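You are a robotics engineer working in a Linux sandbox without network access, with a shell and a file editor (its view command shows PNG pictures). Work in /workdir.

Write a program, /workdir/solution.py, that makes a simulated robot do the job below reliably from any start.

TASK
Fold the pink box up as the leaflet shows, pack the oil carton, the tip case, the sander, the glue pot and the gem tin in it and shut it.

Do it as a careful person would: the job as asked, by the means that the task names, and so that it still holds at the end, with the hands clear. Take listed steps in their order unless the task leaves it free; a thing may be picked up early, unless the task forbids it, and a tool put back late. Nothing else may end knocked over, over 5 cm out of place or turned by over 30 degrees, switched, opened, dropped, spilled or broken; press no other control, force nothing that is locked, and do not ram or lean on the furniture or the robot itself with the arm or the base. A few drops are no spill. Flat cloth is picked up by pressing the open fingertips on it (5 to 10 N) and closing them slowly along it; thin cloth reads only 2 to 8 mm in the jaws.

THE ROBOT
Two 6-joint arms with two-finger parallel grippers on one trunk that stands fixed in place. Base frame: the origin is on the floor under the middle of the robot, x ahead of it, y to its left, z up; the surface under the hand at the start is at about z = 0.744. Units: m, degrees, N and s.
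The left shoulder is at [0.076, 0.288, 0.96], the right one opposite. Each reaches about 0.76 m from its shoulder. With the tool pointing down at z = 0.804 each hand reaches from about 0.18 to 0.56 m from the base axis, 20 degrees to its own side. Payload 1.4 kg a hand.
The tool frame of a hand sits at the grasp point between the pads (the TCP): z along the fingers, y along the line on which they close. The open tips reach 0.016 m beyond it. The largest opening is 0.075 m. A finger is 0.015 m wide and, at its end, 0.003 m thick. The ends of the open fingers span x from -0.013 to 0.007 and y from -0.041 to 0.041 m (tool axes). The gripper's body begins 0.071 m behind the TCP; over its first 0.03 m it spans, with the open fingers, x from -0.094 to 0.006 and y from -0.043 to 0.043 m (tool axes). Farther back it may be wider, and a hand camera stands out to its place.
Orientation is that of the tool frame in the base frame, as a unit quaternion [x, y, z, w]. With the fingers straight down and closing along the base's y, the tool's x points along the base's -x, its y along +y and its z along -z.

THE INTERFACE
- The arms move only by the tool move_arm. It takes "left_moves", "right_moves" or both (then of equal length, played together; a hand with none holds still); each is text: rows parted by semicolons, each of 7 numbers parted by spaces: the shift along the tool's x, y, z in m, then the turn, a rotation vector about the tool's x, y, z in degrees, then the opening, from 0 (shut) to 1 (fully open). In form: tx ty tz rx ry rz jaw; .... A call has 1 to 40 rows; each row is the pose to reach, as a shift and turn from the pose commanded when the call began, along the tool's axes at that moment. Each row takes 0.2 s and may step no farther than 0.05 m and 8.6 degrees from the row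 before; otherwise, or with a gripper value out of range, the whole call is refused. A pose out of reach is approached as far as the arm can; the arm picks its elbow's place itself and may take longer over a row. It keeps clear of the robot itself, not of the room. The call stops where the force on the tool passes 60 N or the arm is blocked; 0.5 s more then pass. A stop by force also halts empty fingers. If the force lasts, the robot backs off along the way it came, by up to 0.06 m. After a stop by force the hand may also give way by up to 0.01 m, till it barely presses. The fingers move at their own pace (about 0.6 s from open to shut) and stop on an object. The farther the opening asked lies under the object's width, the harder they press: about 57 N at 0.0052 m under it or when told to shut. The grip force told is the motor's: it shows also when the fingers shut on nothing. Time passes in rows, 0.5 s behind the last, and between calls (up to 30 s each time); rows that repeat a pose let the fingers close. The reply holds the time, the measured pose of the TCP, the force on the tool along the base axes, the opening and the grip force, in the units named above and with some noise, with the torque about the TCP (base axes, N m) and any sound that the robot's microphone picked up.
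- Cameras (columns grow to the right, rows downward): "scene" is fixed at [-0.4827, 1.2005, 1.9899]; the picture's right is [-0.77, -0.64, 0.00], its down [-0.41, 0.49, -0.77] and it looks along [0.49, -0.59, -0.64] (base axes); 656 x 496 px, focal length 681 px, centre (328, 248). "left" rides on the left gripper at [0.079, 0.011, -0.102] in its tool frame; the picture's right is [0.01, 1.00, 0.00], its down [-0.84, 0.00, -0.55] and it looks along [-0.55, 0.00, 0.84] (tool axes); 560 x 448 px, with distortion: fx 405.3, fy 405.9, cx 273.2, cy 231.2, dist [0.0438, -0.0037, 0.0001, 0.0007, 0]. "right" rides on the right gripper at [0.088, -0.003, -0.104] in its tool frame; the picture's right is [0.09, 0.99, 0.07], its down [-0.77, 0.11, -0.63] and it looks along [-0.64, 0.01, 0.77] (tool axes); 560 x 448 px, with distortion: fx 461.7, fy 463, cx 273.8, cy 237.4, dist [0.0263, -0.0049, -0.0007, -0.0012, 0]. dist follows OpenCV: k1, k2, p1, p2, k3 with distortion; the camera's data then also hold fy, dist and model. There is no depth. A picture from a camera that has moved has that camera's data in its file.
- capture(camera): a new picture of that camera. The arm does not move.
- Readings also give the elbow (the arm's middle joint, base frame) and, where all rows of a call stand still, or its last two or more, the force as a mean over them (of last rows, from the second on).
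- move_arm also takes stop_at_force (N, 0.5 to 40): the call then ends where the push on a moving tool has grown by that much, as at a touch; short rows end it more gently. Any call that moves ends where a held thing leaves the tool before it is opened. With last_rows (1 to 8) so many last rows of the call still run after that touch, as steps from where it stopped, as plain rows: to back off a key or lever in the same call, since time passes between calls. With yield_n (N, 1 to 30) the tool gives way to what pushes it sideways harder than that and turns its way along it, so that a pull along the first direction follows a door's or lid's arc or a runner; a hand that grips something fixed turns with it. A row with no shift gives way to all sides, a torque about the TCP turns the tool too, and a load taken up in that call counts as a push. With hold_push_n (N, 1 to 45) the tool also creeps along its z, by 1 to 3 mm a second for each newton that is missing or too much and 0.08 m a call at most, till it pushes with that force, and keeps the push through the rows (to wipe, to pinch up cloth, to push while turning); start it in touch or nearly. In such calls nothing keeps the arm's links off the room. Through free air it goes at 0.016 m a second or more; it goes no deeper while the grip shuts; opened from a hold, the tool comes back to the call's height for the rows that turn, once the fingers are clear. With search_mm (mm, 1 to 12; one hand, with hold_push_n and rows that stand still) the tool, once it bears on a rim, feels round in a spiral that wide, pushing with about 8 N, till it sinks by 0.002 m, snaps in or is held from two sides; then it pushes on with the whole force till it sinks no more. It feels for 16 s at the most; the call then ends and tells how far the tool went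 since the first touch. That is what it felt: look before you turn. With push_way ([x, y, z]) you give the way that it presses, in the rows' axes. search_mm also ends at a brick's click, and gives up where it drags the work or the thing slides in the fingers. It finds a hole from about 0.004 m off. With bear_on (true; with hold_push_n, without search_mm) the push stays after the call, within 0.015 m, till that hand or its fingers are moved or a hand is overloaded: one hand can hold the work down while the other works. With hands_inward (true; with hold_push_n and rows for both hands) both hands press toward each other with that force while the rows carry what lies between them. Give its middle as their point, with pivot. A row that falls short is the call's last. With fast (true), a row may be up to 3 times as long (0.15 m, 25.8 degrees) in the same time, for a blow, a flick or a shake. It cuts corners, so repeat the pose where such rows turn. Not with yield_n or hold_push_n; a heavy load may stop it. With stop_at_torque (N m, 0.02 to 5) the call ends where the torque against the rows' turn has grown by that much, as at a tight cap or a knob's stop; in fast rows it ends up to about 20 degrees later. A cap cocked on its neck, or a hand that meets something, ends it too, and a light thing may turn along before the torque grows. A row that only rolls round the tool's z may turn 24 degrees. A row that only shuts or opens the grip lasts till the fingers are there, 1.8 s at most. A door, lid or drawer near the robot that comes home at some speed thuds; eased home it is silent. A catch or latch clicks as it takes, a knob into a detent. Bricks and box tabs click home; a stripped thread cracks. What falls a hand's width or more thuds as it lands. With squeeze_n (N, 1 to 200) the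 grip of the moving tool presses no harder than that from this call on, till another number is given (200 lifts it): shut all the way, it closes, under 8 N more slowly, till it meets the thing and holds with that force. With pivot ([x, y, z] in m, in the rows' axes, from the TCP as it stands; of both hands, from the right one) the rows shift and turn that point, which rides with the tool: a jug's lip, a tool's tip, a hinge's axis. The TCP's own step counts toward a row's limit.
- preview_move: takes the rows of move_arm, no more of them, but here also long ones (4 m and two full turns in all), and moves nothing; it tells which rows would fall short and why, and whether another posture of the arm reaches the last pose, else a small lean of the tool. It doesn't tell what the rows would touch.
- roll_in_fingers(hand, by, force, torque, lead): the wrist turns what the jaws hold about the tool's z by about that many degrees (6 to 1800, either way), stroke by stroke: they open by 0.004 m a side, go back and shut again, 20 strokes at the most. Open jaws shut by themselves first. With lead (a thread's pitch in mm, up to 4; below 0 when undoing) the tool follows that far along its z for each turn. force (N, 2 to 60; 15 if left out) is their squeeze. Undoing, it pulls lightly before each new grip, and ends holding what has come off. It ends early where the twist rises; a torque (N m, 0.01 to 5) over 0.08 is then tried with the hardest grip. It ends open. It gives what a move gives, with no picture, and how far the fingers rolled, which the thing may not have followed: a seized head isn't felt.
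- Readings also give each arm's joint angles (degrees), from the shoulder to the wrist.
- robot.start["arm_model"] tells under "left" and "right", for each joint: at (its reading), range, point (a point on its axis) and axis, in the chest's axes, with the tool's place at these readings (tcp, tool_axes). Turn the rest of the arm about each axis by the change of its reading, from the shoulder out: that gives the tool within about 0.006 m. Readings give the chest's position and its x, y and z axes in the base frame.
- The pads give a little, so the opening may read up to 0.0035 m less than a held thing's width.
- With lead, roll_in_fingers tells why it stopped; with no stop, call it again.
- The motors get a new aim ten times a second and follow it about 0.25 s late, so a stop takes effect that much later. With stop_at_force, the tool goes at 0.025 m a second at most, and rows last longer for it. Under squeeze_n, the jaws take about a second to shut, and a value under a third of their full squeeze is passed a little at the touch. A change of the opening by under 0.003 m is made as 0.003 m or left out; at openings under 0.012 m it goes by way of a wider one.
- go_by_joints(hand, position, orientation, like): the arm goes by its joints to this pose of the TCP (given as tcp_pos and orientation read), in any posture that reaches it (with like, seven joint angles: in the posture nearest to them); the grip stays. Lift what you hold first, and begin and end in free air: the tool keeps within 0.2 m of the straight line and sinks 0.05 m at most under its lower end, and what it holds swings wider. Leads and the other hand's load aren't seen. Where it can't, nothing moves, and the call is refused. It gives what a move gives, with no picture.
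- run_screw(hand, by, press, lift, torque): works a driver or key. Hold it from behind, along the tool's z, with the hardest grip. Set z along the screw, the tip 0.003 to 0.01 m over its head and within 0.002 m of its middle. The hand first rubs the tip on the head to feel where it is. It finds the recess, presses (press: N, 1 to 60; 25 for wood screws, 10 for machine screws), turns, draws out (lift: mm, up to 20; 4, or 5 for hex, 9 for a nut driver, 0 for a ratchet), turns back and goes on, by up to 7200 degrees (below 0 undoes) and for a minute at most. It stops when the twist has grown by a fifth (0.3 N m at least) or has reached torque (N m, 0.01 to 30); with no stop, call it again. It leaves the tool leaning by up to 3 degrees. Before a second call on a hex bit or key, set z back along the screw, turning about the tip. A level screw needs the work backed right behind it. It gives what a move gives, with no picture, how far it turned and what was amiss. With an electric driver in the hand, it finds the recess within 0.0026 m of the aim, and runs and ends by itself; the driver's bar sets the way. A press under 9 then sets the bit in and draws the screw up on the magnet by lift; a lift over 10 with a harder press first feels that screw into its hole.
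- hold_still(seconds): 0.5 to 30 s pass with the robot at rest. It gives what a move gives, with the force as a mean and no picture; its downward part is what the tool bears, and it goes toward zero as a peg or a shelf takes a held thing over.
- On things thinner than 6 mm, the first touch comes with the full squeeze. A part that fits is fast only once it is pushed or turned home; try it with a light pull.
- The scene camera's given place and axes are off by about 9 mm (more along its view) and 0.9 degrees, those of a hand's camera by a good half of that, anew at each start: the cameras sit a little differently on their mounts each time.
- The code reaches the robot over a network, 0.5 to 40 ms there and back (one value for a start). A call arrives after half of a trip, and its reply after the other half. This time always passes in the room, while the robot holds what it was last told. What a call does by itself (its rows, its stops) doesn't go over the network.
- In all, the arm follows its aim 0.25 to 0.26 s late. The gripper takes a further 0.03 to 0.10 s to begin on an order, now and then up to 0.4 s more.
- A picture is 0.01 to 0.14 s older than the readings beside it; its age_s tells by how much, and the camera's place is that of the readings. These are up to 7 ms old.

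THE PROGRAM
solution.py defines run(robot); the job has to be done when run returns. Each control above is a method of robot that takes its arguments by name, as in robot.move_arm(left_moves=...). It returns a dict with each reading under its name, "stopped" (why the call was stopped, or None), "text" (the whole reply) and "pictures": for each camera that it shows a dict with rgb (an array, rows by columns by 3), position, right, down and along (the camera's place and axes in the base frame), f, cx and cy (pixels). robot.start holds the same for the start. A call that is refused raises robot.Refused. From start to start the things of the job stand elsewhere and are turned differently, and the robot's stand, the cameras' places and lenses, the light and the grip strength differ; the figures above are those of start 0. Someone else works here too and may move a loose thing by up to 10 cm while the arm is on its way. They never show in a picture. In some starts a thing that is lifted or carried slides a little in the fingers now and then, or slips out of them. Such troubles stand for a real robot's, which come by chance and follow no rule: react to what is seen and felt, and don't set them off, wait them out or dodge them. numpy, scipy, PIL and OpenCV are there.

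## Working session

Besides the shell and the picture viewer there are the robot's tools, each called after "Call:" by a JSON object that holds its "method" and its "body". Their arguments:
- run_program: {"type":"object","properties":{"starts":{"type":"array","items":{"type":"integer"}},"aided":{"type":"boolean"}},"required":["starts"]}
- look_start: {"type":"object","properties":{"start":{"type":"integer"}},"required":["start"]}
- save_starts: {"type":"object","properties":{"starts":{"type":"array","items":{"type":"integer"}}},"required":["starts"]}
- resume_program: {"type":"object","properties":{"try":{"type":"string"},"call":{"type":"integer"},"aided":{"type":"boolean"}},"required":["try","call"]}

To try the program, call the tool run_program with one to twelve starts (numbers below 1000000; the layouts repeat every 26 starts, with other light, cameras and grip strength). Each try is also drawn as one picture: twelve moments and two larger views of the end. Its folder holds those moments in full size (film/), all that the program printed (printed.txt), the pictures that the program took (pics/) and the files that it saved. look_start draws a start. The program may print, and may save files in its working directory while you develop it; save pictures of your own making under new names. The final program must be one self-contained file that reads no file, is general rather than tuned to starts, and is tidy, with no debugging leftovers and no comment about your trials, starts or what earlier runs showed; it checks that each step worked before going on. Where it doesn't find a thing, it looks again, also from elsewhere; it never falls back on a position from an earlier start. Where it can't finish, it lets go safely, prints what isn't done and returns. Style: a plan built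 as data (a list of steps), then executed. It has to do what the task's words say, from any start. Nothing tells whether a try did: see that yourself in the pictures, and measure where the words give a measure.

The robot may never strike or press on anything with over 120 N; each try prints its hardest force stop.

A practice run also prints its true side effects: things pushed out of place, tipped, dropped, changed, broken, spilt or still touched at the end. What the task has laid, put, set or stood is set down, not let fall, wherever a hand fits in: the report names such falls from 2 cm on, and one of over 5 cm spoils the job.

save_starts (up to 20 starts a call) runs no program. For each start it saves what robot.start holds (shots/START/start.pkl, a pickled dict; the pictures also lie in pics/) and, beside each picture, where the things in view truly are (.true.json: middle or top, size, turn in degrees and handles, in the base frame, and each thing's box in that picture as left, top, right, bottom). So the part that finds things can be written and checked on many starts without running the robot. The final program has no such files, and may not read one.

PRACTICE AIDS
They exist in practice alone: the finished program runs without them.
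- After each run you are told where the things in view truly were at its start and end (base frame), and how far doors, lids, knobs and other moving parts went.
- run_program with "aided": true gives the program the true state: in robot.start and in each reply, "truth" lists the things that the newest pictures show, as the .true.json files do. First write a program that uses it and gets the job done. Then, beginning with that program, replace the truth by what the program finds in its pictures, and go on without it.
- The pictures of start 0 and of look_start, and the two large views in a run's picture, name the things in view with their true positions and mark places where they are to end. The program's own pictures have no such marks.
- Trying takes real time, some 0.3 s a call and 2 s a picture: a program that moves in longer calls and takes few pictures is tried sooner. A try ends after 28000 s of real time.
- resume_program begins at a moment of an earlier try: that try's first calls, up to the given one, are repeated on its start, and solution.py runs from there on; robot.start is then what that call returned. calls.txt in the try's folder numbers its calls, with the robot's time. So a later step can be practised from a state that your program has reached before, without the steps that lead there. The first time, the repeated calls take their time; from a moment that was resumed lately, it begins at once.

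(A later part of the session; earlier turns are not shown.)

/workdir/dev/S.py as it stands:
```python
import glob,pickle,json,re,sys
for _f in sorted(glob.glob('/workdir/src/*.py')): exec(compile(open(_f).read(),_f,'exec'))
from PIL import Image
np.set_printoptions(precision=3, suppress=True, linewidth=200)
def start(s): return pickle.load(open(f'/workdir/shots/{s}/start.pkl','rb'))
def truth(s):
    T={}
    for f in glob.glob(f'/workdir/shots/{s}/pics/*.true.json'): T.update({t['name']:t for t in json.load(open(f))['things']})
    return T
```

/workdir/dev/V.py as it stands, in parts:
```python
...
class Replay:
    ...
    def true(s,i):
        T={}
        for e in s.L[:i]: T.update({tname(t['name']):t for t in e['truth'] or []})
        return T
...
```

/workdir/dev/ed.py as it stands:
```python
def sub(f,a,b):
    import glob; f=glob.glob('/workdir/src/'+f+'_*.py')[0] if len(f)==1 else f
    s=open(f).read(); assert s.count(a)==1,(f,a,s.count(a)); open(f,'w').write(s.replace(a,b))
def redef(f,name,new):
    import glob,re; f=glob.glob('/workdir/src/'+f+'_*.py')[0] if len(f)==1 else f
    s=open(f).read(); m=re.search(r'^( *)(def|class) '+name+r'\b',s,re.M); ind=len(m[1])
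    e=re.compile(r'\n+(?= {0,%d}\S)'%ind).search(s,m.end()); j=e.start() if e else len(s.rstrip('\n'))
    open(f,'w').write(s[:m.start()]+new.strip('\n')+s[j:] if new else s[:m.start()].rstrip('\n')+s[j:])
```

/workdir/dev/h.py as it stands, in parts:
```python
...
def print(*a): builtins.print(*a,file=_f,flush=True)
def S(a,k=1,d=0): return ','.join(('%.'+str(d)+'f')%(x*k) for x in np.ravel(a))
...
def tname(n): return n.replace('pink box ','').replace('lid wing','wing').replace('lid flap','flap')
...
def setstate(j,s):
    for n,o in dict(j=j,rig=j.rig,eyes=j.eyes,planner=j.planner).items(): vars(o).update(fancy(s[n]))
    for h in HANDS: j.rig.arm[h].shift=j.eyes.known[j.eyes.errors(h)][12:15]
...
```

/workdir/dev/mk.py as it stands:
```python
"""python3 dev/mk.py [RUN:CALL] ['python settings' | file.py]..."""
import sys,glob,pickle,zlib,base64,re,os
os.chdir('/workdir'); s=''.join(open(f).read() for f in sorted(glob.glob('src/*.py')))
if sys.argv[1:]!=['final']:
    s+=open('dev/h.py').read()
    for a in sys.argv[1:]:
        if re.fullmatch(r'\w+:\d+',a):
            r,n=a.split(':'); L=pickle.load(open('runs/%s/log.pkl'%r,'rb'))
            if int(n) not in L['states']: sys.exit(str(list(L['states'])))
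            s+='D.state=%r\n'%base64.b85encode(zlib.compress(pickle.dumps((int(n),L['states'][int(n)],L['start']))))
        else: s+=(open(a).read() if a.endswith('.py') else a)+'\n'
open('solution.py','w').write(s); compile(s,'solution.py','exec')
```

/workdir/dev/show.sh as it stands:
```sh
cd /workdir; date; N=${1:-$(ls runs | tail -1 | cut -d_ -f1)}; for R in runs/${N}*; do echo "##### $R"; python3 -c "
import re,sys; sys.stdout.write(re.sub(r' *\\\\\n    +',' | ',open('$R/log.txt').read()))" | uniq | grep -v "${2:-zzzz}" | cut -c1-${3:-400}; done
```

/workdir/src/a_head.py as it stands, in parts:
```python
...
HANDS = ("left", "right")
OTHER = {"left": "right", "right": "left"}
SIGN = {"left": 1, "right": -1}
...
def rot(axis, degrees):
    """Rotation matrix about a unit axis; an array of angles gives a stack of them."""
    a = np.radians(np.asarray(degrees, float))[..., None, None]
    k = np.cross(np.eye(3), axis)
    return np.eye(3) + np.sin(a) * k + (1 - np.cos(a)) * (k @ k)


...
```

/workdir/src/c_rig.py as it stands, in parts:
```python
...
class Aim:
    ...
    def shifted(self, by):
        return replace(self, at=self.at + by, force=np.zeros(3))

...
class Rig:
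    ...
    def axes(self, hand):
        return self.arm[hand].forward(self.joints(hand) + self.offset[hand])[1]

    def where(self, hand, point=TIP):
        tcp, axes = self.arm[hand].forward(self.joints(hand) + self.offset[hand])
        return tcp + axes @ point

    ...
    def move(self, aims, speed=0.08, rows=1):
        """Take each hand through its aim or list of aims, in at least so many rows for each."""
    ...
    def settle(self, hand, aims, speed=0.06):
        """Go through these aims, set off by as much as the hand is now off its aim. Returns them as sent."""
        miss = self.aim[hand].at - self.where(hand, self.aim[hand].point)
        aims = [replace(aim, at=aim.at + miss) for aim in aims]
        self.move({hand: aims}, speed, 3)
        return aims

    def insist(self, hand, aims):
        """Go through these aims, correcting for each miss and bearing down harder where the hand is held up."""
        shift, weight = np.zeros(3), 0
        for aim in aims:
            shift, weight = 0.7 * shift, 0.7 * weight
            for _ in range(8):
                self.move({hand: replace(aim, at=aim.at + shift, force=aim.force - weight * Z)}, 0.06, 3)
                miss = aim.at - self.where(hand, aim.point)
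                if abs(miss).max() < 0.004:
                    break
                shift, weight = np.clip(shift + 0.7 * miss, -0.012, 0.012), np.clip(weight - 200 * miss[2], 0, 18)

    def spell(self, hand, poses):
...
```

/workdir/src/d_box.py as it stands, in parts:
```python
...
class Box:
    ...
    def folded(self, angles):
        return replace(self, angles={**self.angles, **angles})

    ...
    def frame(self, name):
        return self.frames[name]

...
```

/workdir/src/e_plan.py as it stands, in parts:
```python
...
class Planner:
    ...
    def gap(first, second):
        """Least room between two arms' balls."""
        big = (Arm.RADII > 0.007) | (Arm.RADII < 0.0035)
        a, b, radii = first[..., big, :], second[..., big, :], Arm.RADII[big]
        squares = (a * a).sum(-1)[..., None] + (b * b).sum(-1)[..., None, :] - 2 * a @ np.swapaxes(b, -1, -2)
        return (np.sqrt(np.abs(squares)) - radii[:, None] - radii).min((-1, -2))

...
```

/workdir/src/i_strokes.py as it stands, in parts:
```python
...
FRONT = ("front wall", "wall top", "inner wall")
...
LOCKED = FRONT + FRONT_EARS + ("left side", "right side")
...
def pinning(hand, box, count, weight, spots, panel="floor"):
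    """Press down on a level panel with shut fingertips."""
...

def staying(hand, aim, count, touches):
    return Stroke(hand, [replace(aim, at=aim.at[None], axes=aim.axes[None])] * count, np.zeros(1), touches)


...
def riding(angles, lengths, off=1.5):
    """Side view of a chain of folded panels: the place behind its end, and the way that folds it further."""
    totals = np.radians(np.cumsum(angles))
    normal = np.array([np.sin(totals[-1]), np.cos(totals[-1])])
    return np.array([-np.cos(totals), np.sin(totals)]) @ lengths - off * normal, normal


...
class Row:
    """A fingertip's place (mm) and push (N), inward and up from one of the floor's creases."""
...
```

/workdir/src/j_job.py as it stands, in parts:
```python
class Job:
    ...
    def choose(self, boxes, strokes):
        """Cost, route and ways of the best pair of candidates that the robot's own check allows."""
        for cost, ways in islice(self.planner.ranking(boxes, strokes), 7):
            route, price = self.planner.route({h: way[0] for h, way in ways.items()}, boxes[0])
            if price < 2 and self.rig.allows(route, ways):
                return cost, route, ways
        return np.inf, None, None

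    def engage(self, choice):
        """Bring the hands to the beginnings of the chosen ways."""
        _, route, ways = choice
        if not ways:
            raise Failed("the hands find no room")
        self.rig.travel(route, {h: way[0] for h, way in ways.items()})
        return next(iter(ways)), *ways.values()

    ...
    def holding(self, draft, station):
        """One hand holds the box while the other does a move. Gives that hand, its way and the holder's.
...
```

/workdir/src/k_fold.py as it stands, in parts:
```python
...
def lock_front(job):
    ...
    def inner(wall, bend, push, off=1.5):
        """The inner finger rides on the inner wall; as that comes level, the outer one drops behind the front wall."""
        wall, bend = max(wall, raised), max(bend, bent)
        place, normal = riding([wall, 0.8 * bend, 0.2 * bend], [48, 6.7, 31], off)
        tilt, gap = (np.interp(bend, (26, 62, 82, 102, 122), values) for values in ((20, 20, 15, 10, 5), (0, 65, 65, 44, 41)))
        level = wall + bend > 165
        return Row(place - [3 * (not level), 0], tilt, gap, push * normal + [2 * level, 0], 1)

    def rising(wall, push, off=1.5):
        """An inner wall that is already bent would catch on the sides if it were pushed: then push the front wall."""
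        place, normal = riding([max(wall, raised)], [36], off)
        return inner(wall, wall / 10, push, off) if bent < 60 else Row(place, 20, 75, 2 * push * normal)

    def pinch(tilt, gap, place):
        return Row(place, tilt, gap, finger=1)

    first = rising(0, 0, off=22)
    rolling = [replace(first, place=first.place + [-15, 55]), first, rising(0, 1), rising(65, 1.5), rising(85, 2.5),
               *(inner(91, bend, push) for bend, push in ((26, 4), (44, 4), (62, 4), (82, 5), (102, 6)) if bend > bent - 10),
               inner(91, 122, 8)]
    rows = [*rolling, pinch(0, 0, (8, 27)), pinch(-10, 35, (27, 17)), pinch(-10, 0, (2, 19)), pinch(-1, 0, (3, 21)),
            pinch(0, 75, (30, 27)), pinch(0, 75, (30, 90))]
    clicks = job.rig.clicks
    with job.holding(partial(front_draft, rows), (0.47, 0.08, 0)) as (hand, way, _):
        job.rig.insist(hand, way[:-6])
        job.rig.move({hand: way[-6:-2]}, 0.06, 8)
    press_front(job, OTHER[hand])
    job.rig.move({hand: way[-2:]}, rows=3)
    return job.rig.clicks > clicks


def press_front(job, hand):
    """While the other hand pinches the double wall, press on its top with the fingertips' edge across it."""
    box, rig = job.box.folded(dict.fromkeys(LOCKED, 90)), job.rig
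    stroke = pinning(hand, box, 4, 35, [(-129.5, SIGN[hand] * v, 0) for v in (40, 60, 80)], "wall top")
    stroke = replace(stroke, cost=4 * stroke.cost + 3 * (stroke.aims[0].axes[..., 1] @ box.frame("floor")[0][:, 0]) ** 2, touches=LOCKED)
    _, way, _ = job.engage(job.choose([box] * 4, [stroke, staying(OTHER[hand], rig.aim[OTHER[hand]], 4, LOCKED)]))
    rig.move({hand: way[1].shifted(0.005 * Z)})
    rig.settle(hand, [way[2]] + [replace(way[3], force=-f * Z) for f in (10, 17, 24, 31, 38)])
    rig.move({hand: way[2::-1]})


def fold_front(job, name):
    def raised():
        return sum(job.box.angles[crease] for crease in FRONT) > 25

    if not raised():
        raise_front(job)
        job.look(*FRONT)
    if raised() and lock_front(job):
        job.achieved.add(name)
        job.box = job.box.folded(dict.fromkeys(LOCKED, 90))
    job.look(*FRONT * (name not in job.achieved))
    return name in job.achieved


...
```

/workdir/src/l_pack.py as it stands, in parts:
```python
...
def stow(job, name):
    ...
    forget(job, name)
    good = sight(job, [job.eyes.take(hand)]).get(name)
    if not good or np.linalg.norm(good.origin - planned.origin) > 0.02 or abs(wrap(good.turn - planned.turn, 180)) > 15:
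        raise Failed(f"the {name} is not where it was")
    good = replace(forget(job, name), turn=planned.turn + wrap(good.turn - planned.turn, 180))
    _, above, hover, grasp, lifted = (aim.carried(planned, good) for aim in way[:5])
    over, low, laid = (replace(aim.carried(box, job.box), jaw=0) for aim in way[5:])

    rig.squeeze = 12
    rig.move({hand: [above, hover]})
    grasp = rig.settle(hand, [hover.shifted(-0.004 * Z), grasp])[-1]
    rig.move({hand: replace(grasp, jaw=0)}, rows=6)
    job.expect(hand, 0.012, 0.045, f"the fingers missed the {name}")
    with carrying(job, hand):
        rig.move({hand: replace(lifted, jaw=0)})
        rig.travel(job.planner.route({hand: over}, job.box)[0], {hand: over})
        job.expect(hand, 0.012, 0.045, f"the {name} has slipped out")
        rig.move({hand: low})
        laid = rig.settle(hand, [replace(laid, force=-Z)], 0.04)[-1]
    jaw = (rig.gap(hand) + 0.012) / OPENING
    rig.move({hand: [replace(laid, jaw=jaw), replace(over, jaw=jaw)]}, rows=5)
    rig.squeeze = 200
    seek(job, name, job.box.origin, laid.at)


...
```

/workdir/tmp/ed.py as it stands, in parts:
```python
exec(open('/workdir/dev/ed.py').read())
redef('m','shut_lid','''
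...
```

```bash
cd /workdir && cat > tmp/f3.py <<'E'
exec(open('/workdir/dev/V.py').read())
R=Replay(sys.argv[1]); a,b=map(int,sys.argv[2:4])
for i,e in enumerate(R.L):
    if a<=e['n']<=b and e['h']=='scene':
        T={tname(t['name']):t for t in e['truth']}; setstate(R.job,e['state']); rig=R.job.rig; rig.reply=e['read']; t=R.true(i+1)['pink box']; B=rot(Z,t['yaw']+90)
        print(i,e['n'],*[T[k]['now'] if k in T else '-' for k in FRONT+('left side','right side')],*[h[0]+S((rig.where(h)-t['centre'])@B,1000)+' g%.0f'%(1000*rig.gap(h)) for h in HANDS])
print(*[S((B.T@rig.axes(h)).T,1,2) for h in HANDS],sep='\n')
E
python3 tmp/f3.py 108_start28 366 414
```

```text
27 367 89.4 88.3 13.3 90.2 91.1 l3,95,14 g2 r-66,2,42 g44
28 369 90.0 83.3 26.0 90.4 91.7 l3,95,14 g2 r-68,2,38 g42
29 371 90.1 81.8 31.0 90.4 91.7 l3,94,14 g2 r-68,2,37 g42
30 373 90.4 96.9 59.5 90.2 90.8 l3,94,14 g2 r-82,-4,4 g41
31 375 88.4 95.2 53.8 90.7 90.4 l4,95,12 g2 r-75,-5,11 g41
32 377 88.4 95.8 53.7 89.8 90.0 l4,96,14 g2 r-74,-4,12 g41
33 379 88.4 95.8 53.5 89.9 90.0 l4,96,14 g2 r-74,-3,12 g41
34 381 88.4 95.8 53.5 89.9 90.0 l4,96,14 g2 r-74,-3,12 g41
35 383 88.4 95.8 53.5 89.9 90.0 l4,96,14 g2 r-74,-3,12 g41
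36 385 89.8 77.9 89.0 89.8 88.6 l4,96,14 g2 r-73,-5,13 g18
37 387 88.6 81.9 71.7 89.8 88.6 l4,95,14 g2 r-70,-2,20 g35
38 389 90.6 67.2 112.7 89.8 88.7 l3,96,14 g2 r-79,-2,22 g11
39 391 90.5 60.0 119.4 89.7 88.5 l3,96,14 g2 r-80,-1,22 g8
40 393 90.5 60.4 119.1 88.9 88.6 l3,97,17 g3 r-79,-1,22 g8
41 395 90.5 60.5 119.0 88.7 88.6 l3,96,18 g34 r-79,-1,22 g8
42 397 90.5 60.5 119.0 88.7 88.6 l13,103,74 g34 r-79,-1,22 g8
43 401 90.5 60.7 118.8 88.7 88.6 l-81,77,63 g0 r-79,-2,22 g8
44 403 90.5 60.7 118.8 88.7 88.5 l-81,77,51 g0 r-79,-2,22 g8
45 405 90.5 60.7 118.8 88.7 88.5 l-81,77,49 g0 r-79,-2,22 g8
46 407 90.5 60.8 118.7 88.7 88.5 l-81,78,48 g0 r-79,-2,22 g8
47 409 90.5 60.9 118.6 88.7 88.5 l-80,77,47 g0 r-79,-2,22 g8
48 411 90.5 61.0 118.5 88.7 88.5 l-80,78,46 g0 r-79,-2,22 g8
49 413 90.5 61.2 118.3 88.7 88.5 l-83,80,41 g0 r-79,-2,22 g8
-0.99,0.02,0.11,0.00,0.99,-0.13,-0.11,-0.13,-0.99
-0.00,-0.86,-0.51,-1.00,0.00,0.00,-0.00,0.51,-0.86
```

```bash
cd /workdir && cat > tmp/e1.py <<'E'
exec(open('/workdir/dev/ed.py').read())
sub('k','''    rig.move({hand: way[1].shifted(0.005 * Z)})
''','''    rig.squeeze = 12
    rig.move({hand: way[1].shifted(0.005 * Z)})
''')
sub('k','''    rig.move({hand: way[2::-1]})
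''','''    rig.squeeze = 200
    rig.move({hand: way[2::-1]})
''')
redef('c','insist','''
    def insist(self, hand, aims):
        """Go through these aims, pushing harder or softer till the hand truly gets to each."""
        extra, most = np.zeros(3), np.array([5, 5, 18])
        for aim in aims:
            for _ in range(9):
                self.move({hand: replace(aim, force=aim.force + extra)}, 0.06, 3)
                miss = aim.at - self.where(hand, aim.point)
                extra = np.clip(extra + miss * [150, 150, 300 if miss[2] < 0 else 150], -most, most)
                if abs(miss).max() < 0.004:
                    break
''')
E
python3 tmp/e1.py; python3 dev/mk.py 099_start28:311 'D.verbose=("front",); D.brief=True; D.snap=("scene",); D.tries=1; D.stop="back wall"'
```

```text
(no output)
```

Call:
{"method": "resume_program", "body": {"try": "099_start28", "call": 311, "aided": true}}

```text
start 28: the program ran to its end; ended at 529 s after 117 calls; force stops 0; side effects: none; picture: runs/109_start28/film.png
truly, at the start (base frame, m): pink box middle [0.451, 0.2, 0.741], turned -82.0 degrees; oil carton middle [0.339, -0.073, 0.757], turned -93.0 degrees; pink box inside top [0.452, 0.2, 0.742], turned -82.0 degrees; tip case middle [0.419, -0.074, 0.756], turned -98.0 degrees; sander middle [0.466, -0.109, 0.757], turned 50.0 degrees; glue pot middle [0.517, -0.117, 0.757], turned -18.0 degrees; gem tin middle [0.552, -0.155, 0.757], turned -85.0 degrees; pink box inner wall middle [0.297, 0.179, 0.741], turned to -0.0 degrees (shut 90.0, open 0.0); pink box wall top middle [0.324, 0.183, 0.741], turned to -0.0 degrees (shut 90.0, open 0.0); pink box right front ear middle [0.365, 0.067, 0.741], turned to -0.0 degrees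 (shut 90.0, open 0.0); pink box front wall middle [0.351, 0.187, 0.741], turned to -0.0 degrees (shut 90.0, open 0.0); pink box right side middle [0.467, 0.08, 0.741], turned to 0.0 degrees (shut 90.0, open 0.0); pink box left front ear middle [0.333, 0.306, 0.741], turned to -0.0 degrees (shut 90.0, open 0.0); pink box left side middle [0.435, 0.32, 0.741], turned to 0.0 degrees (shut 90.0, open 0.0); kit goods board middle [0.461, -0.094, 0.744], turned 76.0 degrees; pink box right back ear middle [0.566, 0.094, 0.741], turned to 0.0 degrees (shut 90.0, open 0.0)
truly, at the end (base frame, m): pink box middle [0.467, 0.116, 0.741], turned -89.0 degrees; oil carton middle [0.339, -0.073, 0.757], turned -93.0 degrees; pink box inside top [0.469, 0.116, 0.742], turned -89.0 degrees; tip case middle [0.419, -0.074, 0.756], turned -98.0 degrees; sander middle [0.466, -0.109, 0.757], turned 50.0 degrees; glue pot middle [0.517, -0.117, 0.757], turned -18.0 degrees; gem tin middle [0.552, -0.155, 0.757], turned -85.0 degrees; pink box right side middle [0.469, 0.019, 0.765], turned to 88.9 degrees (shut 90.0, open 0.0); pink box wall top middle [0.394, 0.114, 0.789], turned to 81.6 degrees (shut 90.0, open 0.0); pink box left side middle [0.465, 0.212, 0.765], turned to 89.2 degrees (shut 90.0, open 0.0); pink box left front ear middle [0.392, 0.182, 0.765], turned to 89.6 degrees (shut 90.0, open 0.0); pink box inner wall middle [0.397, 0.114, 0.766], turned to 97.4 degrees (shut 90.0, open 0.0); pink box left back ear middle [0.538, 0.187, 0.765], turned to 91.8 degrees (shut 90.0, open 0.0); pink box front wall middle [0.39, 0.114, 0.765], turned to 89.5 degrees (shut 90.0, open 0.0); pink box right back ear middle [0.541, 0.047, 0.765], turned to 91.8 degrees (shut 90.0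, open 0.0); kit goods board middle [0.461, -0.094, 0.744], turned 76.0 degrees
truly, parts that move: pink box inner wall turns from 90 (shut) to 0 (open) degrees: -0 at the start, -0 to 120.1 on the way, 97.4 at the end; pink box wall top turns from 90 (shut) to 0 (open) degrees: -0 at the start, -0 to 94.1 on the way, 81.6 at the end; pink box right front ear turns from 90 (shut) to 0 (open) degrees: -0 at the start, -0 to 92.4 on the way, 92.4 at the end; pink box front wall turns from 90 (shut) to 0 (open) degrees: -0 at the start, -0 to 90.5 on the way, 89.5 at the end; pink box right side turns from 90 (shut) to 0 (open) degrees: 0 at the start, 0 to 90.6 on the way, 88.9 at the end; pink box left front ear turns from 90 (shut) to 0 (open) degrees: -0 at the start, -0 to 98.2 on the way, 89.6 at the end; pink box left side turns from 90 (shut) to 0 (open) degrees: 0 at the start, 0 to 91.6 on the way, 89.2 at the end; pink box right back ear turns from 90 (shut) to 0 (open) degrees: 0 at the start, 0 to 91.9 on the way, 91.8 at the end
```

```bash
cd /workdir && bash dev/show.sh "" zzz 1500 | tail -n +8
```

```text
     1,-0,2 RS=85 | -4,-3,-5 | 2,2,-1 | 5,3,5 FW=32 WT=36 | 1,-1,2 FW=28 | -8,-3,-7 FW=39 WT=42 IW=3 | -0,-2,-4 FW=42 WT=46 | 7,1,3 FW=63 WT=54 | 6,1,3 IW=5 | -4,-6,-10 FW=60 | -1,1,-5 | 3,6,1 | 3,5,0 | -0,-0,-3 | 1,-1,-2 FW=76 | 5,-2,1 FW=82 WT=60 | 4,-1,-1 WT=63 | 3,-1,-1 | -1,-0,-2 WT=74 IW=10 | 1,-2,-1 FW=86 WT=83 | -2,0,5 RS=90 WT=88 IW=13 | -2,1,4 | -18,-2,-15 LFE=90 WT=93 IW=67 | -14,-2,-15 | -4,-2,-12 IW=55 | 3,-1,-7 WT=87 IW=52 | 2,1,-5 | 2,1,-5 WT=84 | 2,1,-4 | 2,2,-4 | 1,-0,-0 FW=90 IW=79 | 3,2,7 IW=64 | 3,2,9 WT=68 IW=112 | 1,2,7 WT=59 IW=120 | -1,-2,-1 | -0,1,-1 | -0,1,2 | -1,0,-2 | -2,1,2 | -2,1,0 | -2,2,-1 | -2,2,-2 WT=67 IW=113 \
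  !! 410 heard: click, click
     -2,2,-5 WT=82 IW=98 | -5,4,-10 | settle 1,-0,2 e -4,3,-8 | -1,-0,1 | -5,0,-1 | 1,0,0 | 0,-1,-1 | 1,-1,-1  \
  look v58 0.90 (458,115,1) d -9,-1,-0,0.3 RS=90/89 LFE=90/90 RFE=90/? LBE=90/92 RBE=89/92 FW=90/90 WT=90/82 IW=90/97
== end #428 t529 cpu2
```

```bash
cd /workdir && python3 tmp/f3.py 109_start28 398 418; grep -n "FINGER\b\|FINGER =" -A3 src/b_arm.py | head -12
```

```text
43 401 90.5 59.9 119.5 89.3 88.7 l-79,81,64 g0 r-79,4,28 g9
44 403 90.5 60.1 119.3 89.3 88.7 l-79,81,52 g0 r-79,4,28 g9
45 405 90.5 60.6 118.9 89.3 88.7 l-79,82,51 g0 r-79,4,28 g9
46 407 90.5 61.2 118.4 89.3 88.7 l-80,82,49 g0 r-79,4,28 g9
47 409 90.1 67.0 112.9 89.3 88.7 l-80,81,48 g0 r-79,3,28 g9
48 411 89.7 82.0 98.5 89.2 88.8 l-79,81,46 g0 r-79,2,28 g10
49 413 89.7 82.9 97.6 89.2 88.9 l-83,83,41 g0 r-79,2,28 g10
50 415 89.8 83.0 97.5 89.2 88.9 l-79,79,51 g0 r-79,2,28 g9
51 417 89.8 83.0 97.5 89.2 88.9 l-83,80,61 g0 r-79,2,28 g9
-0.99,0.02,0.10,0.01,0.99,-0.15,-0.10,-0.14,-0.98
-0.00,-0.86,-0.51,-1.00,-0.00,0.01,-0.01,0.51,-0.86
10:    FINGER = np.array([(2, 13, 3), (-7, 13, 3), (2, 0, 4), (-16, 0, 4), (0, -14, 6), (-26, -14, 6),
11-                       (-2, -29, 8), (-20, -29, 8), (-38, -29, 8), (-5, -44, 11), (-30, -44, 11),
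12-                       (-58, -46, 11), (-82, -56, 11)]) / 1000
13-    GRIPPER = np.array([(x, y, -66, 18) for x in (-8, -42, -76) for y in (-28, 28)]
--
18:    RADII = np.r_[FINGER[:, 2], FINGER[:, 2], GRIPPER[:, 3], np.array(LINKS)[:, 3] / 1000]
19:    FINGERS = 2 * len(FINGER)
20-    GROUPS = np.split(np.arange(len(RADII)), [13, 26, 32, 35, 38, 41])  # balls that make one convex part
21-
22-    def __init__(self, start, hand):
--
103:        x, z, radius = self.FINGER.T
```

```bash
cd /workdir && cat > tmp/e1.py <<'E'
exec(open('/workdir/dev/ed.py').read())
s=open('/workdir/src/k_fold.py').read()
a=s.index('    clicks = job.rig.clicks\n'); b=s.index('def fold_front')
s=s[:a]+'''    rig, clicks = job.rig, job.rig.clicks
    with job.holding(partial(front_draft, rows), (0.47, 0.08, 0)) as (hand, way, _):
        rig.insist(hand, way[:-6])
        rig.move({hand: way[-6:-2]}, 0.06, 8)
    box, other = job.box.folded(dict.fromkeys(LOCKED, 90)), OTHER[hand]
    _, press, _ = job.engage(job.choose([box] * 4, [seating(other, box), staying(hand, way[-3], 4, LOCKED)]))
    rig.squeeze = 12  # the inner wall must be able to slide down in the pinch
    rig.move({other: press[1].shifted(0.005 * Z)})
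    rig.settle(other, press[2:])
    rig.move({hand: way[-4:-2] * 2}, 0.06, 5)
    if rig.clicks > clicks:
        rig.move({hand: replace(way[-3], jaw=0.3)}, rows=20)
    rig.move({other: press[2::-1]})
    rig.squeeze = 200
    rig.move({hand: way[-2:]}, rows=3)
    return rig.clicks > clicks


'''+s[b:]
open('/workdir/src/k_fold.py','w').write(s)
sub('i','def staying(','''def seating(hand, box):
    """Press on the double wall's inner edge, with the fingertips' ends lying across it."""
    stroke = pinning(hand, box, 4, 32, [(-132, SIGN[hand] * v, 0) for v in (40, 60, 80)], "wall top")
    askew = stroke.aims[0].axes[..., 1] @ box.frame("floor")[0][:, 0]
    return replace(stroke, cost=4 * stroke.cost + 3 * askew ** 2, touches=LOCKED)


def staying(''')
E
python3 tmp/e1.py
python3 dev/mk.py 102_start28:466 'D.verbose=("front",); D.brief=True; D.snap=("scene",); D.tries=1; D.stop="back wall"'
```

```text
(no output)
```

Call:
{"method": "resume_program", "body": {"try": "102_start28", "call": 466, "aided": true}}

```text
start 28: the program ran to its end; ended at 604 s after 95 calls; force stops 0; side effects: none; picture: runs/110_start28/film.png
truly, at the start (base frame, m): pink box middle [0.451, 0.2, 0.741], turned -82.0 degrees; oil carton middle [0.339, -0.073, 0.757], turned -93.0 degrees; pink box inside top [0.452, 0.2, 0.742], turned -82.0 degrees; tip case middle [0.419, -0.074, 0.756], turned -98.0 degrees; sander middle [0.466, -0.109, 0.757], turned 50.0 degrees; glue pot middle [0.517, -0.117, 0.757], turned -18.0 degrees; gem tin middle [0.552, -0.155, 0.757], turned -85.0 degrees; pink box inner wall middle [0.297, 0.179, 0.741], turned to -0.0 degrees (shut 90.0, open 0.0); pink box wall top middle [0.324, 0.183, 0.741], turned to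 -0.0 degrees (shut 90.0, open 0.0); pink box right front ear middle [0.365, 0.067, 0.741], turned to -0.0 degrees (shut 90.0, open 0.0); pink box front wall middle [0.351, 0.187, 0.741], turned to -0.0 degrees (shut 90.0, open 0.0); pink box right side middle [0.467, 0.08, 0.741], turned to 0.0 degrees (shut 90.0, open 0.0); pink box left front ear middle [0.333, 0.306, 0.741], turned to -0.0 degrees (shut 90.0, open 0.0); pink box left side middle [0.435, 0.32, 0.741], turned to 0.0 degrees (shut 90.0, open 0.0); kit goods board middle [0.461, -0.094, 0.744], turned 76.0 degrees; pink box right back ear middle [0.566, 0.094, 0.741], turned to 0.0 degrees (shut 90.0, open 0.0)
truly, at the end (base frame, m): pink box middle [0.468, 0.122, 0.741], turned -89.0 degrees; oil carton middle [0.339, -0.073, 0.757], turned -93.0 degrees; pink box inside top [0.47, 0.122, 0.742], turned -89.0 degrees; tip case middle [0.419, -0.074, 0.756], turned -98.0 degrees; sander middle [0.466, -0.109, 0.757], turned 50.0 degrees; glue pot middle [0.517, -0.117, 0.757], turned -18.0 degrees; pink box inner wall middle [0.381, 0.121, 0.798], turned to 71.1 degrees (shut 90.0, open 0.0); pink box wall top middle [0.361, 0.121, 0.782], turned to 25.0 degrees (shut 90.0, open 0.0); pink box right front ear middle [0.395, 0.052, 0.767], turned to 88.1 degrees (shut 90.0, open 0.0); pink box left front ear middle [0.393, 0.191, 0.767], turned to 88.1 degrees (shut 90.0, open 0.0); pink box front wall middle [0.377, 0.121, 0.76], turned to 52.2 degrees (shut 90.0, open 0.0); pink box right side middle [0.469, 0.024, 0.765], turned to 85.4 degrees (shut 90.0, open 0.0); pink box left side middle [0.467, 0.221, 0.765], turned to 85.1 degrees (shut 90.0, open 0.0); kit goods board middle [0.461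, -0.094, 0.744], turned 76.0 degrees; pink box right back ear middle [0.541, 0.051, 0.767], turned to 91.7 degrees (shut 90.0, open 0.0); pink box left back ear middle [0.54, 0.194, 0.767], turned to 91.7 degrees (shut 90.0, open 0.0)
truly, parts that move: pink box inner wall turns from 90 (shut) to 0 (open) degrees: -0 at the start, -0 to 107.1 on the way, 71.1 at the end; pink box wall top turns from 90 (shut) to 0 (open) degrees: -0 at the start, -0 to 46.4 on the way, 25 at the end; pink box right front ear turns from 90 (shut) to 0 (open) degrees: -0 at the start, -0 to 88.1 on the way, 88.1 at the end; pink box front wall turns from 90 (shut) to 0 (open) degrees: -0 at the start, -0 to 81.7 on the way, 52.2 at the end; pink box right side turns from 90 (shut) to 0 (open) degrees: 0 at the start, 0 to 89.7 on the way, 85.4 at the end; pink box left front ear turns from 90 (shut) to 0 (open) degrees: -0 at the start, -0 to 92.2 on the way, 88.1 at the end; pink box left side turns from 90 (shut) to 0 (open) degrees: 0 at the start, 0 to 90.2 on the way, 85.1 at the end; pink box right back ear turns from 90 (shut) to 0 (open) degrees: 0 at the start, 0 to 91.7 on the way, 91.7 at the end
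```

```bash
cd /workdir && bash dev/show.sh "" zzz 1500 | tail -n +8; cat src/l_pack.py; sed -n '/^GOODS/,$p' src/h_find.py
```

```text
     -1,-1,-3 RBE=92 | 3,2,1 | 6,-0,-0 FW=59 | 5,0,1 | 1,0,-1 FW=56 | 1,-1,-1 FW=64 | 0,-2,-2 FW=82 | -11,-4,-9 FW=66 WT=25 IW=92 | -10,-4,-9 | -9,-3,-8 RS=88 | -8,-4,-8 | -4,-3,-6 FW=70 WT=20 | -1,-3,-5 FW=74 WT=17 | 1,-2,-4 WT=14 | -3,-0,2 WT=8 IW=104 | 1,-2,2 IW=107 | 0,-2,6 LFE=92 FW=78 WT=16 | 4,0,7 | 2,0,7 LFE=89 FW=71 | -2,2,-1 LFE=92 FW=74 WT=11 | -2,-0,-0 | 1,1,4 | -2,1,-2 WT=16 IW=102 | -3,2,-0 | -4,3,-5 WT=20 IW=99 | settle 2,-1,2 e -2,2,-3 | 7,2,6 WT=25 | 1,4,5 LFE=89 WT=30 IW=94 | 7,2,6 | 1,4,6 | -5,1,0 | -3,1,0 | -0,0,-1 | 0,-2,-1 LS=85 FW=52 WT=25 IW=71 | 1,-0,-1  \
  look v43 0.81 (462,122,1) d -6,-0,-0,-0.2 LS=85/85 LFE=92/88 WT=73/25 IW=16/71
GAVE UP front wall
     -0,0,1 | -0,0,1  \
== end #561 t604 cpu4


GOODS = ("oil carton", "tip case", "sander", "glue pot", "gem tin")
# Places on the floor (mm) that leave room for the fingers, the wings and the flap.
CUBOID_SLOTS = [(29, -41, 0), (29, 37, 0), (-21, 40, 0)]
TIN_SLOTS = [(-21, -21, 0), (-21, -62, 0)]


def free_slots(job, good):
    slots = np.array(TIN_SLOTS if good.round else CUBOID_SLOTS) / 1000
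    taken = sum((other.block.distance(slots) < 0.01 for other in job.packed.values()), np.zeros(len(slots)))
    return slots[taken == taken.min()] + CARD / 2 * Z


def floor_at(job, place):
    place = np.r_[place[:2], job.box.origin[2]]
    on_board, in_box = (block.distance(place) < 0.001 for block in (job.planner.obstacles["board"], job.box.slab("floor")))
    return job.planner.table + (CARD if in_box else BOARD * on_board)


def tick_off(job):
    """Count as packed what lies in the box, clear of where the wings and the flap come down."""
    for name, good in list(job.goods.items()):
        inside = replace(good, origin=(good.origin - job.box.origin) @ rot(Z, job.box.turn),
                         turn=0 if good.round else good.turn - job.box.turn)
        u, v, _ = inside.corners.T
        if -0.058 < u.min() and u.max() < 0.08 and abs(v).max() < 0.089:
            forget(job, name)
            job.packed[name] = inside


def sight(job, views):
    """Note the unpacked goods that the views show, and return them."""
    seen = {name: good for view in views for name, good in find_goods(view, partial(floor_at, job)).items()
            if name not in job.packed}
    job.goods |= seen
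    job.planner.obstacles |= {name: good.block for name, good in seen.items()}
    return seen


def forget(job, name):
    del job.planner.obstacles[name]
    return job.goods.pop(name)


def seek(job, name, *first):
    """Look for a thing: at the given places, then on and around the board and the box."""
    board, box = job.planner.obstacles["board"], job.box.origin
    board.high[2] = BOARD  # from now on each thing on it is kept clear of singly
    around = [board.shift + board.turn @ (x, y, 0) for x, y in ((0, 0), (0.13, 0), (-0.13, 0), (0, 0.1), (0, -0.1))]
    for place, swing in zip((*first, *around, (board.shift + box) / 2, box), cycle((-30, 10))):
        with suppress(Failed):
            if name in sight(job, job.pictures([box, place], swing, 78)[:2]):
                return tick_off(job)
    raise Failed("it is nowhere to be seen")


def effort(job, name):
    """The cost of the best way to pick a thing up."""
    return min(job.planner.rate(picking(h, job.goods[name]), repeat(job.box), 1)[1][0] for h in HANDS)


def draw_nearer(job, name):
    """Rake a thing toward the end of the board that the arm reaches best."""
    board, good, foot = job.planner.obstacles["board"], job.goods[name], job.rig.arm["right"].points[0]
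    goal = min((board.shift + board.turn[:, 0] * x for x in (-0.1, 0, 0.1)), key=lambda place: np.linalg.norm(place - foot))
    strokes = [raking(h, name, good, 0.07 * unit((goal - good.origin) * (1 - Z))) for h in HANDS]
    hand, way, _ = job.engage(job.cheapest(
        ([job.box] * 5, [stroke, job.viewer(OTHER[stroke.hand], job.box.origin, 5)]) for stroke in strokes))
    forget(job, name)
    job.rig.move({hand: way[1]})
    job.rig.settle(hand, way[2:], 0.04)
    seek(job, name, way[3].at)


@contextmanager
def carrying(job, hand):
    """If a move fails, lower what the hand holds before it is let go."""
    try:
        yield
    except Failed:
        aim = job.rig.aim[hand].about(TIP)
        if job.rig.gap(hand) > 0.012:
            job.rig.move({hand: replace(aim.shifted((floor_at(job, aim.at) + 0.01 - aim.at[2]) * Z), jaw=0)}, 0.04)
        raise


def stow(job, name):
    """Take a thing with a light grip, set it down in its slot and see where it lies."""
    def draft(box, hand):
        return [box] * 8, [packing(hand, planned, box, free_slots(job, planned)), job.viewer(OTHER[hand], box.origin, 8)]

    rig, planned = job.rig, job.goods[name]
    hand, way, _ = job.engage(job.stand(draft, (0.34, 0.04, -25)))
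    box = job.box
    job.glance()
    forget(job, name)
    good = sight(job, [job.eyes.take(hand)]).get(name)
    if not good or np.linalg.norm(good.origin - planned.origin) > 0.02 or abs(wrap(good.turn - planned.turn, 180)) > 15:
        raise Failed(f"the {name} is not where it was")
    good = replace(forget(job, name), turn=planned.turn + wrap(good.turn - planned.turn, 180))
    _, above, hover, grasp, lifted = (aim.carried(planned, good) for aim in way[:5])
    over, low, laid = (replace(aim.carried(box, job.box), jaw=0) for aim in way[5:])

    rig.squeeze = 12
    rig.move({hand: [above, hover]})
    grasp = rig.settle(hand, [hover.shifted(-0.004 * Z), grasp])[-1]
    rig.move({hand: replace(grasp, jaw=0)}, rows=6)
    job.expect(hand, 0.012, 0.045, f"the fingers missed the {name}")
    with carrying(job, hand):
        rig.move({hand: replace(lifted, jaw=0)})
        rig.travel(job.planner.route({hand: over}, job.box)[0], {hand: over})
        job.expect(hand, 0.012, 0.045, f"the {name} has slipped out")
        rig.move({hand: low})
        laid = rig.settle(hand, [replace(laid, force=-Z)], 0.04)[-1]
    jaw = (rig.gap(hand) + 0.012) / OPENING
    rig.move({hand: [replace(laid, jaw=jaw), replace(over, jaw=jaw)]}, rows=5)
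    rig.squeeze = 200
    seek(job, name, job.box.origin, laid.at)


def pack(job, name):
    """A thing that is hard to get at waits for the easier ones; if it lies far off, it is drawn nearer."""
    if name not in job.goods | job.packed:
        seek(job, name)
    if name not in job.packed:
        efforts = {other: effort(job, other) for other in job.goods}
        first = name if efforts[name] < 0.7 else min(efforts, key=efforts.get)
        far = np.linalg.norm((job.goods[first].origin - job.rig.arm["right"].points[0])[:2]) > 0.52
        (draw_nearer if far and efforts[first] > 0.7 else stow)(job, first)
    return name in job.packed
```

```bash
cd /workdir && cat > tmp/e1.py <<'E'
exec(open('/workdir/dev/ed.py').read())
sub('k','Row(place, 20, 75, 2 * push * normal)','Row(place, 20, 75 if wall < 80 else 46, push * normal)')
sub('k','riding([max(wall, raised)], [36], off)','riding([max(wall, raised)], [38], off)')
sub('k','''rising(65, 1.5), rising(85, 2.5),
               *(inner(91, bend, push) for bend, push in ((26, 4), (44, 4), (62, 4), (82, 5), (102, 6)) if bend > bent - 10),
               inner(91, 122, 8)]''','''rising(65, 1.5), rising(77, 2),
               rising(87, 2.5), *(inner(91, bend, 2.5 + (bend - bent) / 30) for bend in range(26, 123, 16) if bend > min(bent, 105) - 10)]''')
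E
python3 tmp/e1.py; python3 dev/mk.py 102_start28:466 'D.verbose=("front",); D.brief=True; D.snap=("scene",); D.tries=1; D.stop="back wall"'
```

```text
(no output)
```

Call:
{"method": "resume_program", "body": {"try": "102_start28", "call": 466, "aided": true}}

```text
start 28: the program ran to its end; ended at 595 s after 75 calls; force stops 0; side effects: none; picture: runs/111_start28/film.png
truly, at the start (base frame, m): pink box middle [0.451, 0.2, 0.741], turned -82.0 degrees; oil carton middle [0.339, -0.073, 0.757], turned -93.0 degrees; pink box inside top [0.452, 0.2, 0.742], turned -82.0 degrees; tip case middle [0.419, -0.074, 0.756], turned -98.0 degrees; sander middle [0.466, -0.109, 0.757], turned 50.0 degrees; glue pot middle [0.517, -0.117, 0.757], turned -18.0 degrees; gem tin middle [0.552, -0.155, 0.757], turned -85.0 degrees; pink box inner wall middle [0.297, 0.179, 0.741], turned to -0.0 degrees (shut 90.0, open 0.0); pink box wall top middle [0.324, 0.183, 0.741], turned to -0.0 degrees (shut 90.0, open 0.0); pink box right front ear middle [0.365, 0.067, 0.741], turned to -0.0 degrees (shut 90.0, open 0.0); pink box front wall middle [0.351, 0.187, 0.741], turned to -0.0 degrees (shut 90.0, open 0.0); pink box right side middle [0.467, 0.08, 0.741], turned to 0.0 degrees (shut 90.0, open 0.0); pink box left front ear middle [0.333, 0.306, 0.741], turned to -0.0 degrees (shut 90.0, open 0.0); pink box left side middle [0.435, 0.32, 0.741], turned to 0.0 degrees (shut 90.0, open 0.0); kit goods board middle [0.461, -0.094, 0.744], turned 76.0 degrees; pink box right back ear middle [0.566, 0.094, 0.741], turned to 0.0 degrees (shut 90.0, open 0.0)
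truly, at the end (base frame, m): pink box middle [0.467, 0.122, 0.741], turned -88.0 degrees; oil carton middle [0.339, -0.073, 0.757], turned -93.0 degrees; pink box inside top [0.469, 0.122, 0.742], turned -88.0 degrees; tip case middle [0.419, -0.074, 0.756], turned -98.0 degrees; sander middle [0.466, -0.109, 0.757], turned 50.0 degrees; glue pot middle [0.517, -0.117, 0.757], turned -18.0 degrees; gem tin middle [0.552, -0.155, 0.757], turned -85.0 degrees; pink box right side middle [0.47, 0.025, 0.765], turned to 89.7 degrees (shut 90.0, open 0.0); pink box wall top middle [0.394, 0.12, 0.789], turned to 92.0 degrees (shut 90.0, open 0.0); pink box left side middle [0.464, 0.218, 0.765], turned to 89.9 degrees (shut 90.0, open 0.0); pink box inner wall middle [0.397, 0.12, 0.765], turned to 87.1 degrees (shut 90.0, open 0.0); pink box front wall middle [0.39, 0.12, 0.765], turned to 89.4 degrees (shut 90.0, open 0.0); pink box right back ear middle [0.541, 0.054, 0.765], turned to 91.7 degrees (shut 90.0, open 0.0); pink box left back ear middle [0.538, 0.193, 0.765], turned to 91.8 degrees (shut 90.0, open 0.0); kit goods board middle [0.461, -0.094, 0.744], turned 76.0 degrees; pink box back wall middle [0.568, 0.124, 0.741], turned to -0.0 degrees (shut 90.0, open 0.0)
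truly, parts that move: pink box inner wall turns from 90 (shut) to 0 (open) degrees: -0 at the start, -0 to 121.4 on the way, 87.1 at the end; pink box wall top turns from 90 (shut) to 0 (open) degrees: -0 at the start, -0 to 93.4 on the way, 92 at the end; pink box right front ear turns from 90 (shut) to 0 (open) degrees: -0 at the start, -0 to 86.8 on the way, 86.8 at the end; pink box front wall turns from 90 (shut) to 0 (open) degrees: -0 at the start, -0 to 90.6 on the way, 89.4 at the end; pink box right side turns from 90 (shut) to 0 (open) degrees: 0 at the start, 0 to 89.7 on the way, 89.7 at the end; pink box left front ear turns from 90 (shut) to 0 (open) degrees: -0 at the start, -0 to 89.7 on the way, 89.7 at the end; pink box left side turns from 90 (shut) to 0 (open) degrees: 0 at the start, 0 to 91.8 on the way, 89.9 at the end; pink box right back ear turns from 90 (shut) to 0 (open) degrees: 0 at the start, 0 to 91.7 on the way, 91.7 at the end
```

```bash
cd /workdir && bash dev/show.sh "" zzz 1500 | tail -n +8; sed -n '/^def find_goods/,$p' src/h_find.py; grep -n "^class Good" -B12 -A32 src/h_find.py | cut -d- -f2- ; for s in 27 44; do echo "### $s"; sed -n '/== oil carton/,$p' runs/097_start$s/log.txt | cut -c1-150 | grep -v glance | head -32; done
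```

```text
     0,-1,-2 RBE=92 | 0,1,-1 | 4,0,-1 FW=56 | 3,1,2 FW=66 | -2,1,-2 FW=70 | -1,-0,-2 FW=83 | -0,-1,-0 WT=50 IW=74 | -0,-1,-3 RS=88 FW=85 WT=55 IW=84 | -3,-1,-2 FW=90 WT=68 IW=112 | 2,2,4 FW=88 WT=64 IW=88 | 2,2,6 FW=91 IW=115 | 1,2,5 WT=58 IW=121 | -2,0,-2 | -1,1,-1 | 1,1,1 | -2,0,-1 | -2,1,2 | -3,1,-4 WT=66 IW=114 | settle 2,-0,1 e -1,1,-3 \
  !! 517 heard: click, click
     4,4,6 WT=80 IW=101 | 2,6,4 | 4,4,4 WT=89 IW=91 | 3,5,3 | 1,-0,-0 WT=93 IW=87 | 1,-1,0 | -2,1,1 | -1,0,0 | 1,-1,-1 | 2,-2,-0  \
  look v37 0.92 (459,121,2) d -8,-1,-0,-0.4 LS=90/90 RS=90/90 LFE=90/? RBE=90/92 FW=90/89 WT=90/92 IW=90/87
== end #541 t594 cpu2
def find_goods(view, floor):
    """The best sighting of each thing; floor gives the height on which a thing lies at a place."""
    return dict(sum((find_cuboid(view, name, floor) for name in CUBOIDS), find_tins(view, floor)))
        pink = view.sample(cv2.blur(view.pink, (5, 5)), pixels)
        contrast = np.clip(pink[0] - np.sort(pink[1:], 0)[2], -0.05, 0.05) * view.sample(view.free, pixels[0])
        score = score + contrast.mean(1)
    best = np.argmax(score)
    if score[best] < 0.015:
        return None
    frame, low = rot(Z, turn[best]), np.array([0, -0.21, 0])
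    return {"leaflet": Block(frame @ lean, places[best], low, np.array([0.01, 0.21, 0.3])),
            "leaflet's foot": Block(frame, places[best], low, np.array([0.195, 0.21, 0.01]))}


@dataclass
82:class Good:
    """A thing to pack: the middle of its underside, the heading of its length, its length and its width."""

    origin: np.ndarray
    turn: float
    length: float
    width: float

    @property
    def round(self):
        return self.length == self.width

    @property
    def block(self):
        half = np.array([self.length, self.width, 0]) / 2 * (0.9 if self.round else 1)
        return Block(rot(Z, self.turn), self.origin, -half, half + GOOD * Z)

    @property
    def corners(self):
        block = self.block
        return np.c_[tuple(grid(*zip(block.low, block.high)))] @ block.turn.T + self.origin


BOARD, GOOD = 0.007, 0.017  # heights of the board and of the goods
CUBOIDS = {  # length, width, and how strongly a pixel's log colours show the thing's hue
    "oil carton": (0.070, 0.030, lambda r, g, b: np.minimum(g - r, 1.3 * (g - b))),
    "tip case": (0.068, 0.034, lambda r, g, b: np.minimum(b - g, 0.65 * (b - r))),
    "sander": (0.060, 0.025, lambda r, g, b: np.min([1.2 * (r - g), g - b, 0.38 * (r - b)], 0)),
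}


def patches(image, levels):
    """Hulls of a picture's patches that lie above each of these levels."""
### 27
== oil carton #553 t887 cpu77
  sight v193 gem -2,-5,0 glu -1,-6,0 tip -4,-7,-1 san -2,-6,0
  sight v196 gem -1,-6,0 glu -2,-6,0
  sight v199 tip -6,-8,-1 san -4,-7,0
  sight v202 glu -4,-6,0 tip -6,-5,-0 san -4,-5,0
  sight v205 oil -5,-7,-0
 > stow #578
  .stand right -,0.4 rej0 1s
  sight v209
oil carton: the oil carton is not where it was
  look v212 0.78 (402,137,-13) d -3,-3,2,-0.4 FL=68/67
  sight v215 glu -6,-6,0 oil -7,-6,-1
 > stow #600
  .stand right -,0.3 rej0 0s
  sight v219 oil -6,-4,0
    settle 1,1,1 e -1,3,-1 \
    gap 28.8 \
    gap 28.6 \
    settle 2,1,2 e -0,-2,-0 \
  sight v222 oil 0,-4,-0 IN 30,-42
== tip case #619 t948 cpu82
 > stow #619
  .stand right -,1.1,-,1.1,-,1.2 rej11 9s
  sight v226 gem -6,-6,0 glu -6,-7,0
tip case: the tip case is not where it was
  look v229 0.82 (400,138,-14) d -4,-3,2,-0.8 RW=95/93
  sight v232 glu -5,-6,0
  sight v235 gem -4,-4,0 glu -4,-4,0
  sight v238 tip -8,-6,-0
 > stow #664
  shift to 300,140 0
  look v241 0.78 (302,137,1) d -2,-3,2,-0.4 RBE=97/?
### 44
== oil carton #469 t780 cpu56
  sight v172 gem -9,3,0 glu -10,4,0 oil -11,5,-0 san -10,5,0
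 > stow #474
  .stand right -,0.1 rej1 2s
  sight v176 glu -9,4,0 tip -10,5,0
    settle 0,0,0 e -1,-1,0 \
    gap 35.3 \
    gap 35.3 \
    settle 3,1,0 e -0,-1,-0 \
  sight v179 glu -5,4,0 IN -20,-20
 > stow #494
  .stand right 2.0,0.0 rej0 1s
  sight v183 gem -8,6,0 san -8,7,1
    settle 3,2,3 e 1,2,2 \
    gap 32.5 \
    gap 32.5 \
    settle 2,-0,1 e 1,-2,1 \
  sight v186 gem -6,4,0 IN -18,-67
 > stow #514
  .stand right -,0.2 rej0 1s
  sight v190 oil -8,5,0 san -7,5,-0
    settle 1,2,2 e -1,0,-1 \
    gap 23.1 \
    gap 23.1 \
    settle 1,1,2 e -2,-1,2 \
  sight v193 san -4,6,0 IN -18,41
 > stow #533
  .stand right -,0.5 rej0 1s
  sight v197 tip -7,2,-1
    settle 3,-0,7 e 5,0,9 \
    gap 13.6 \
    gap 0.0 \
```

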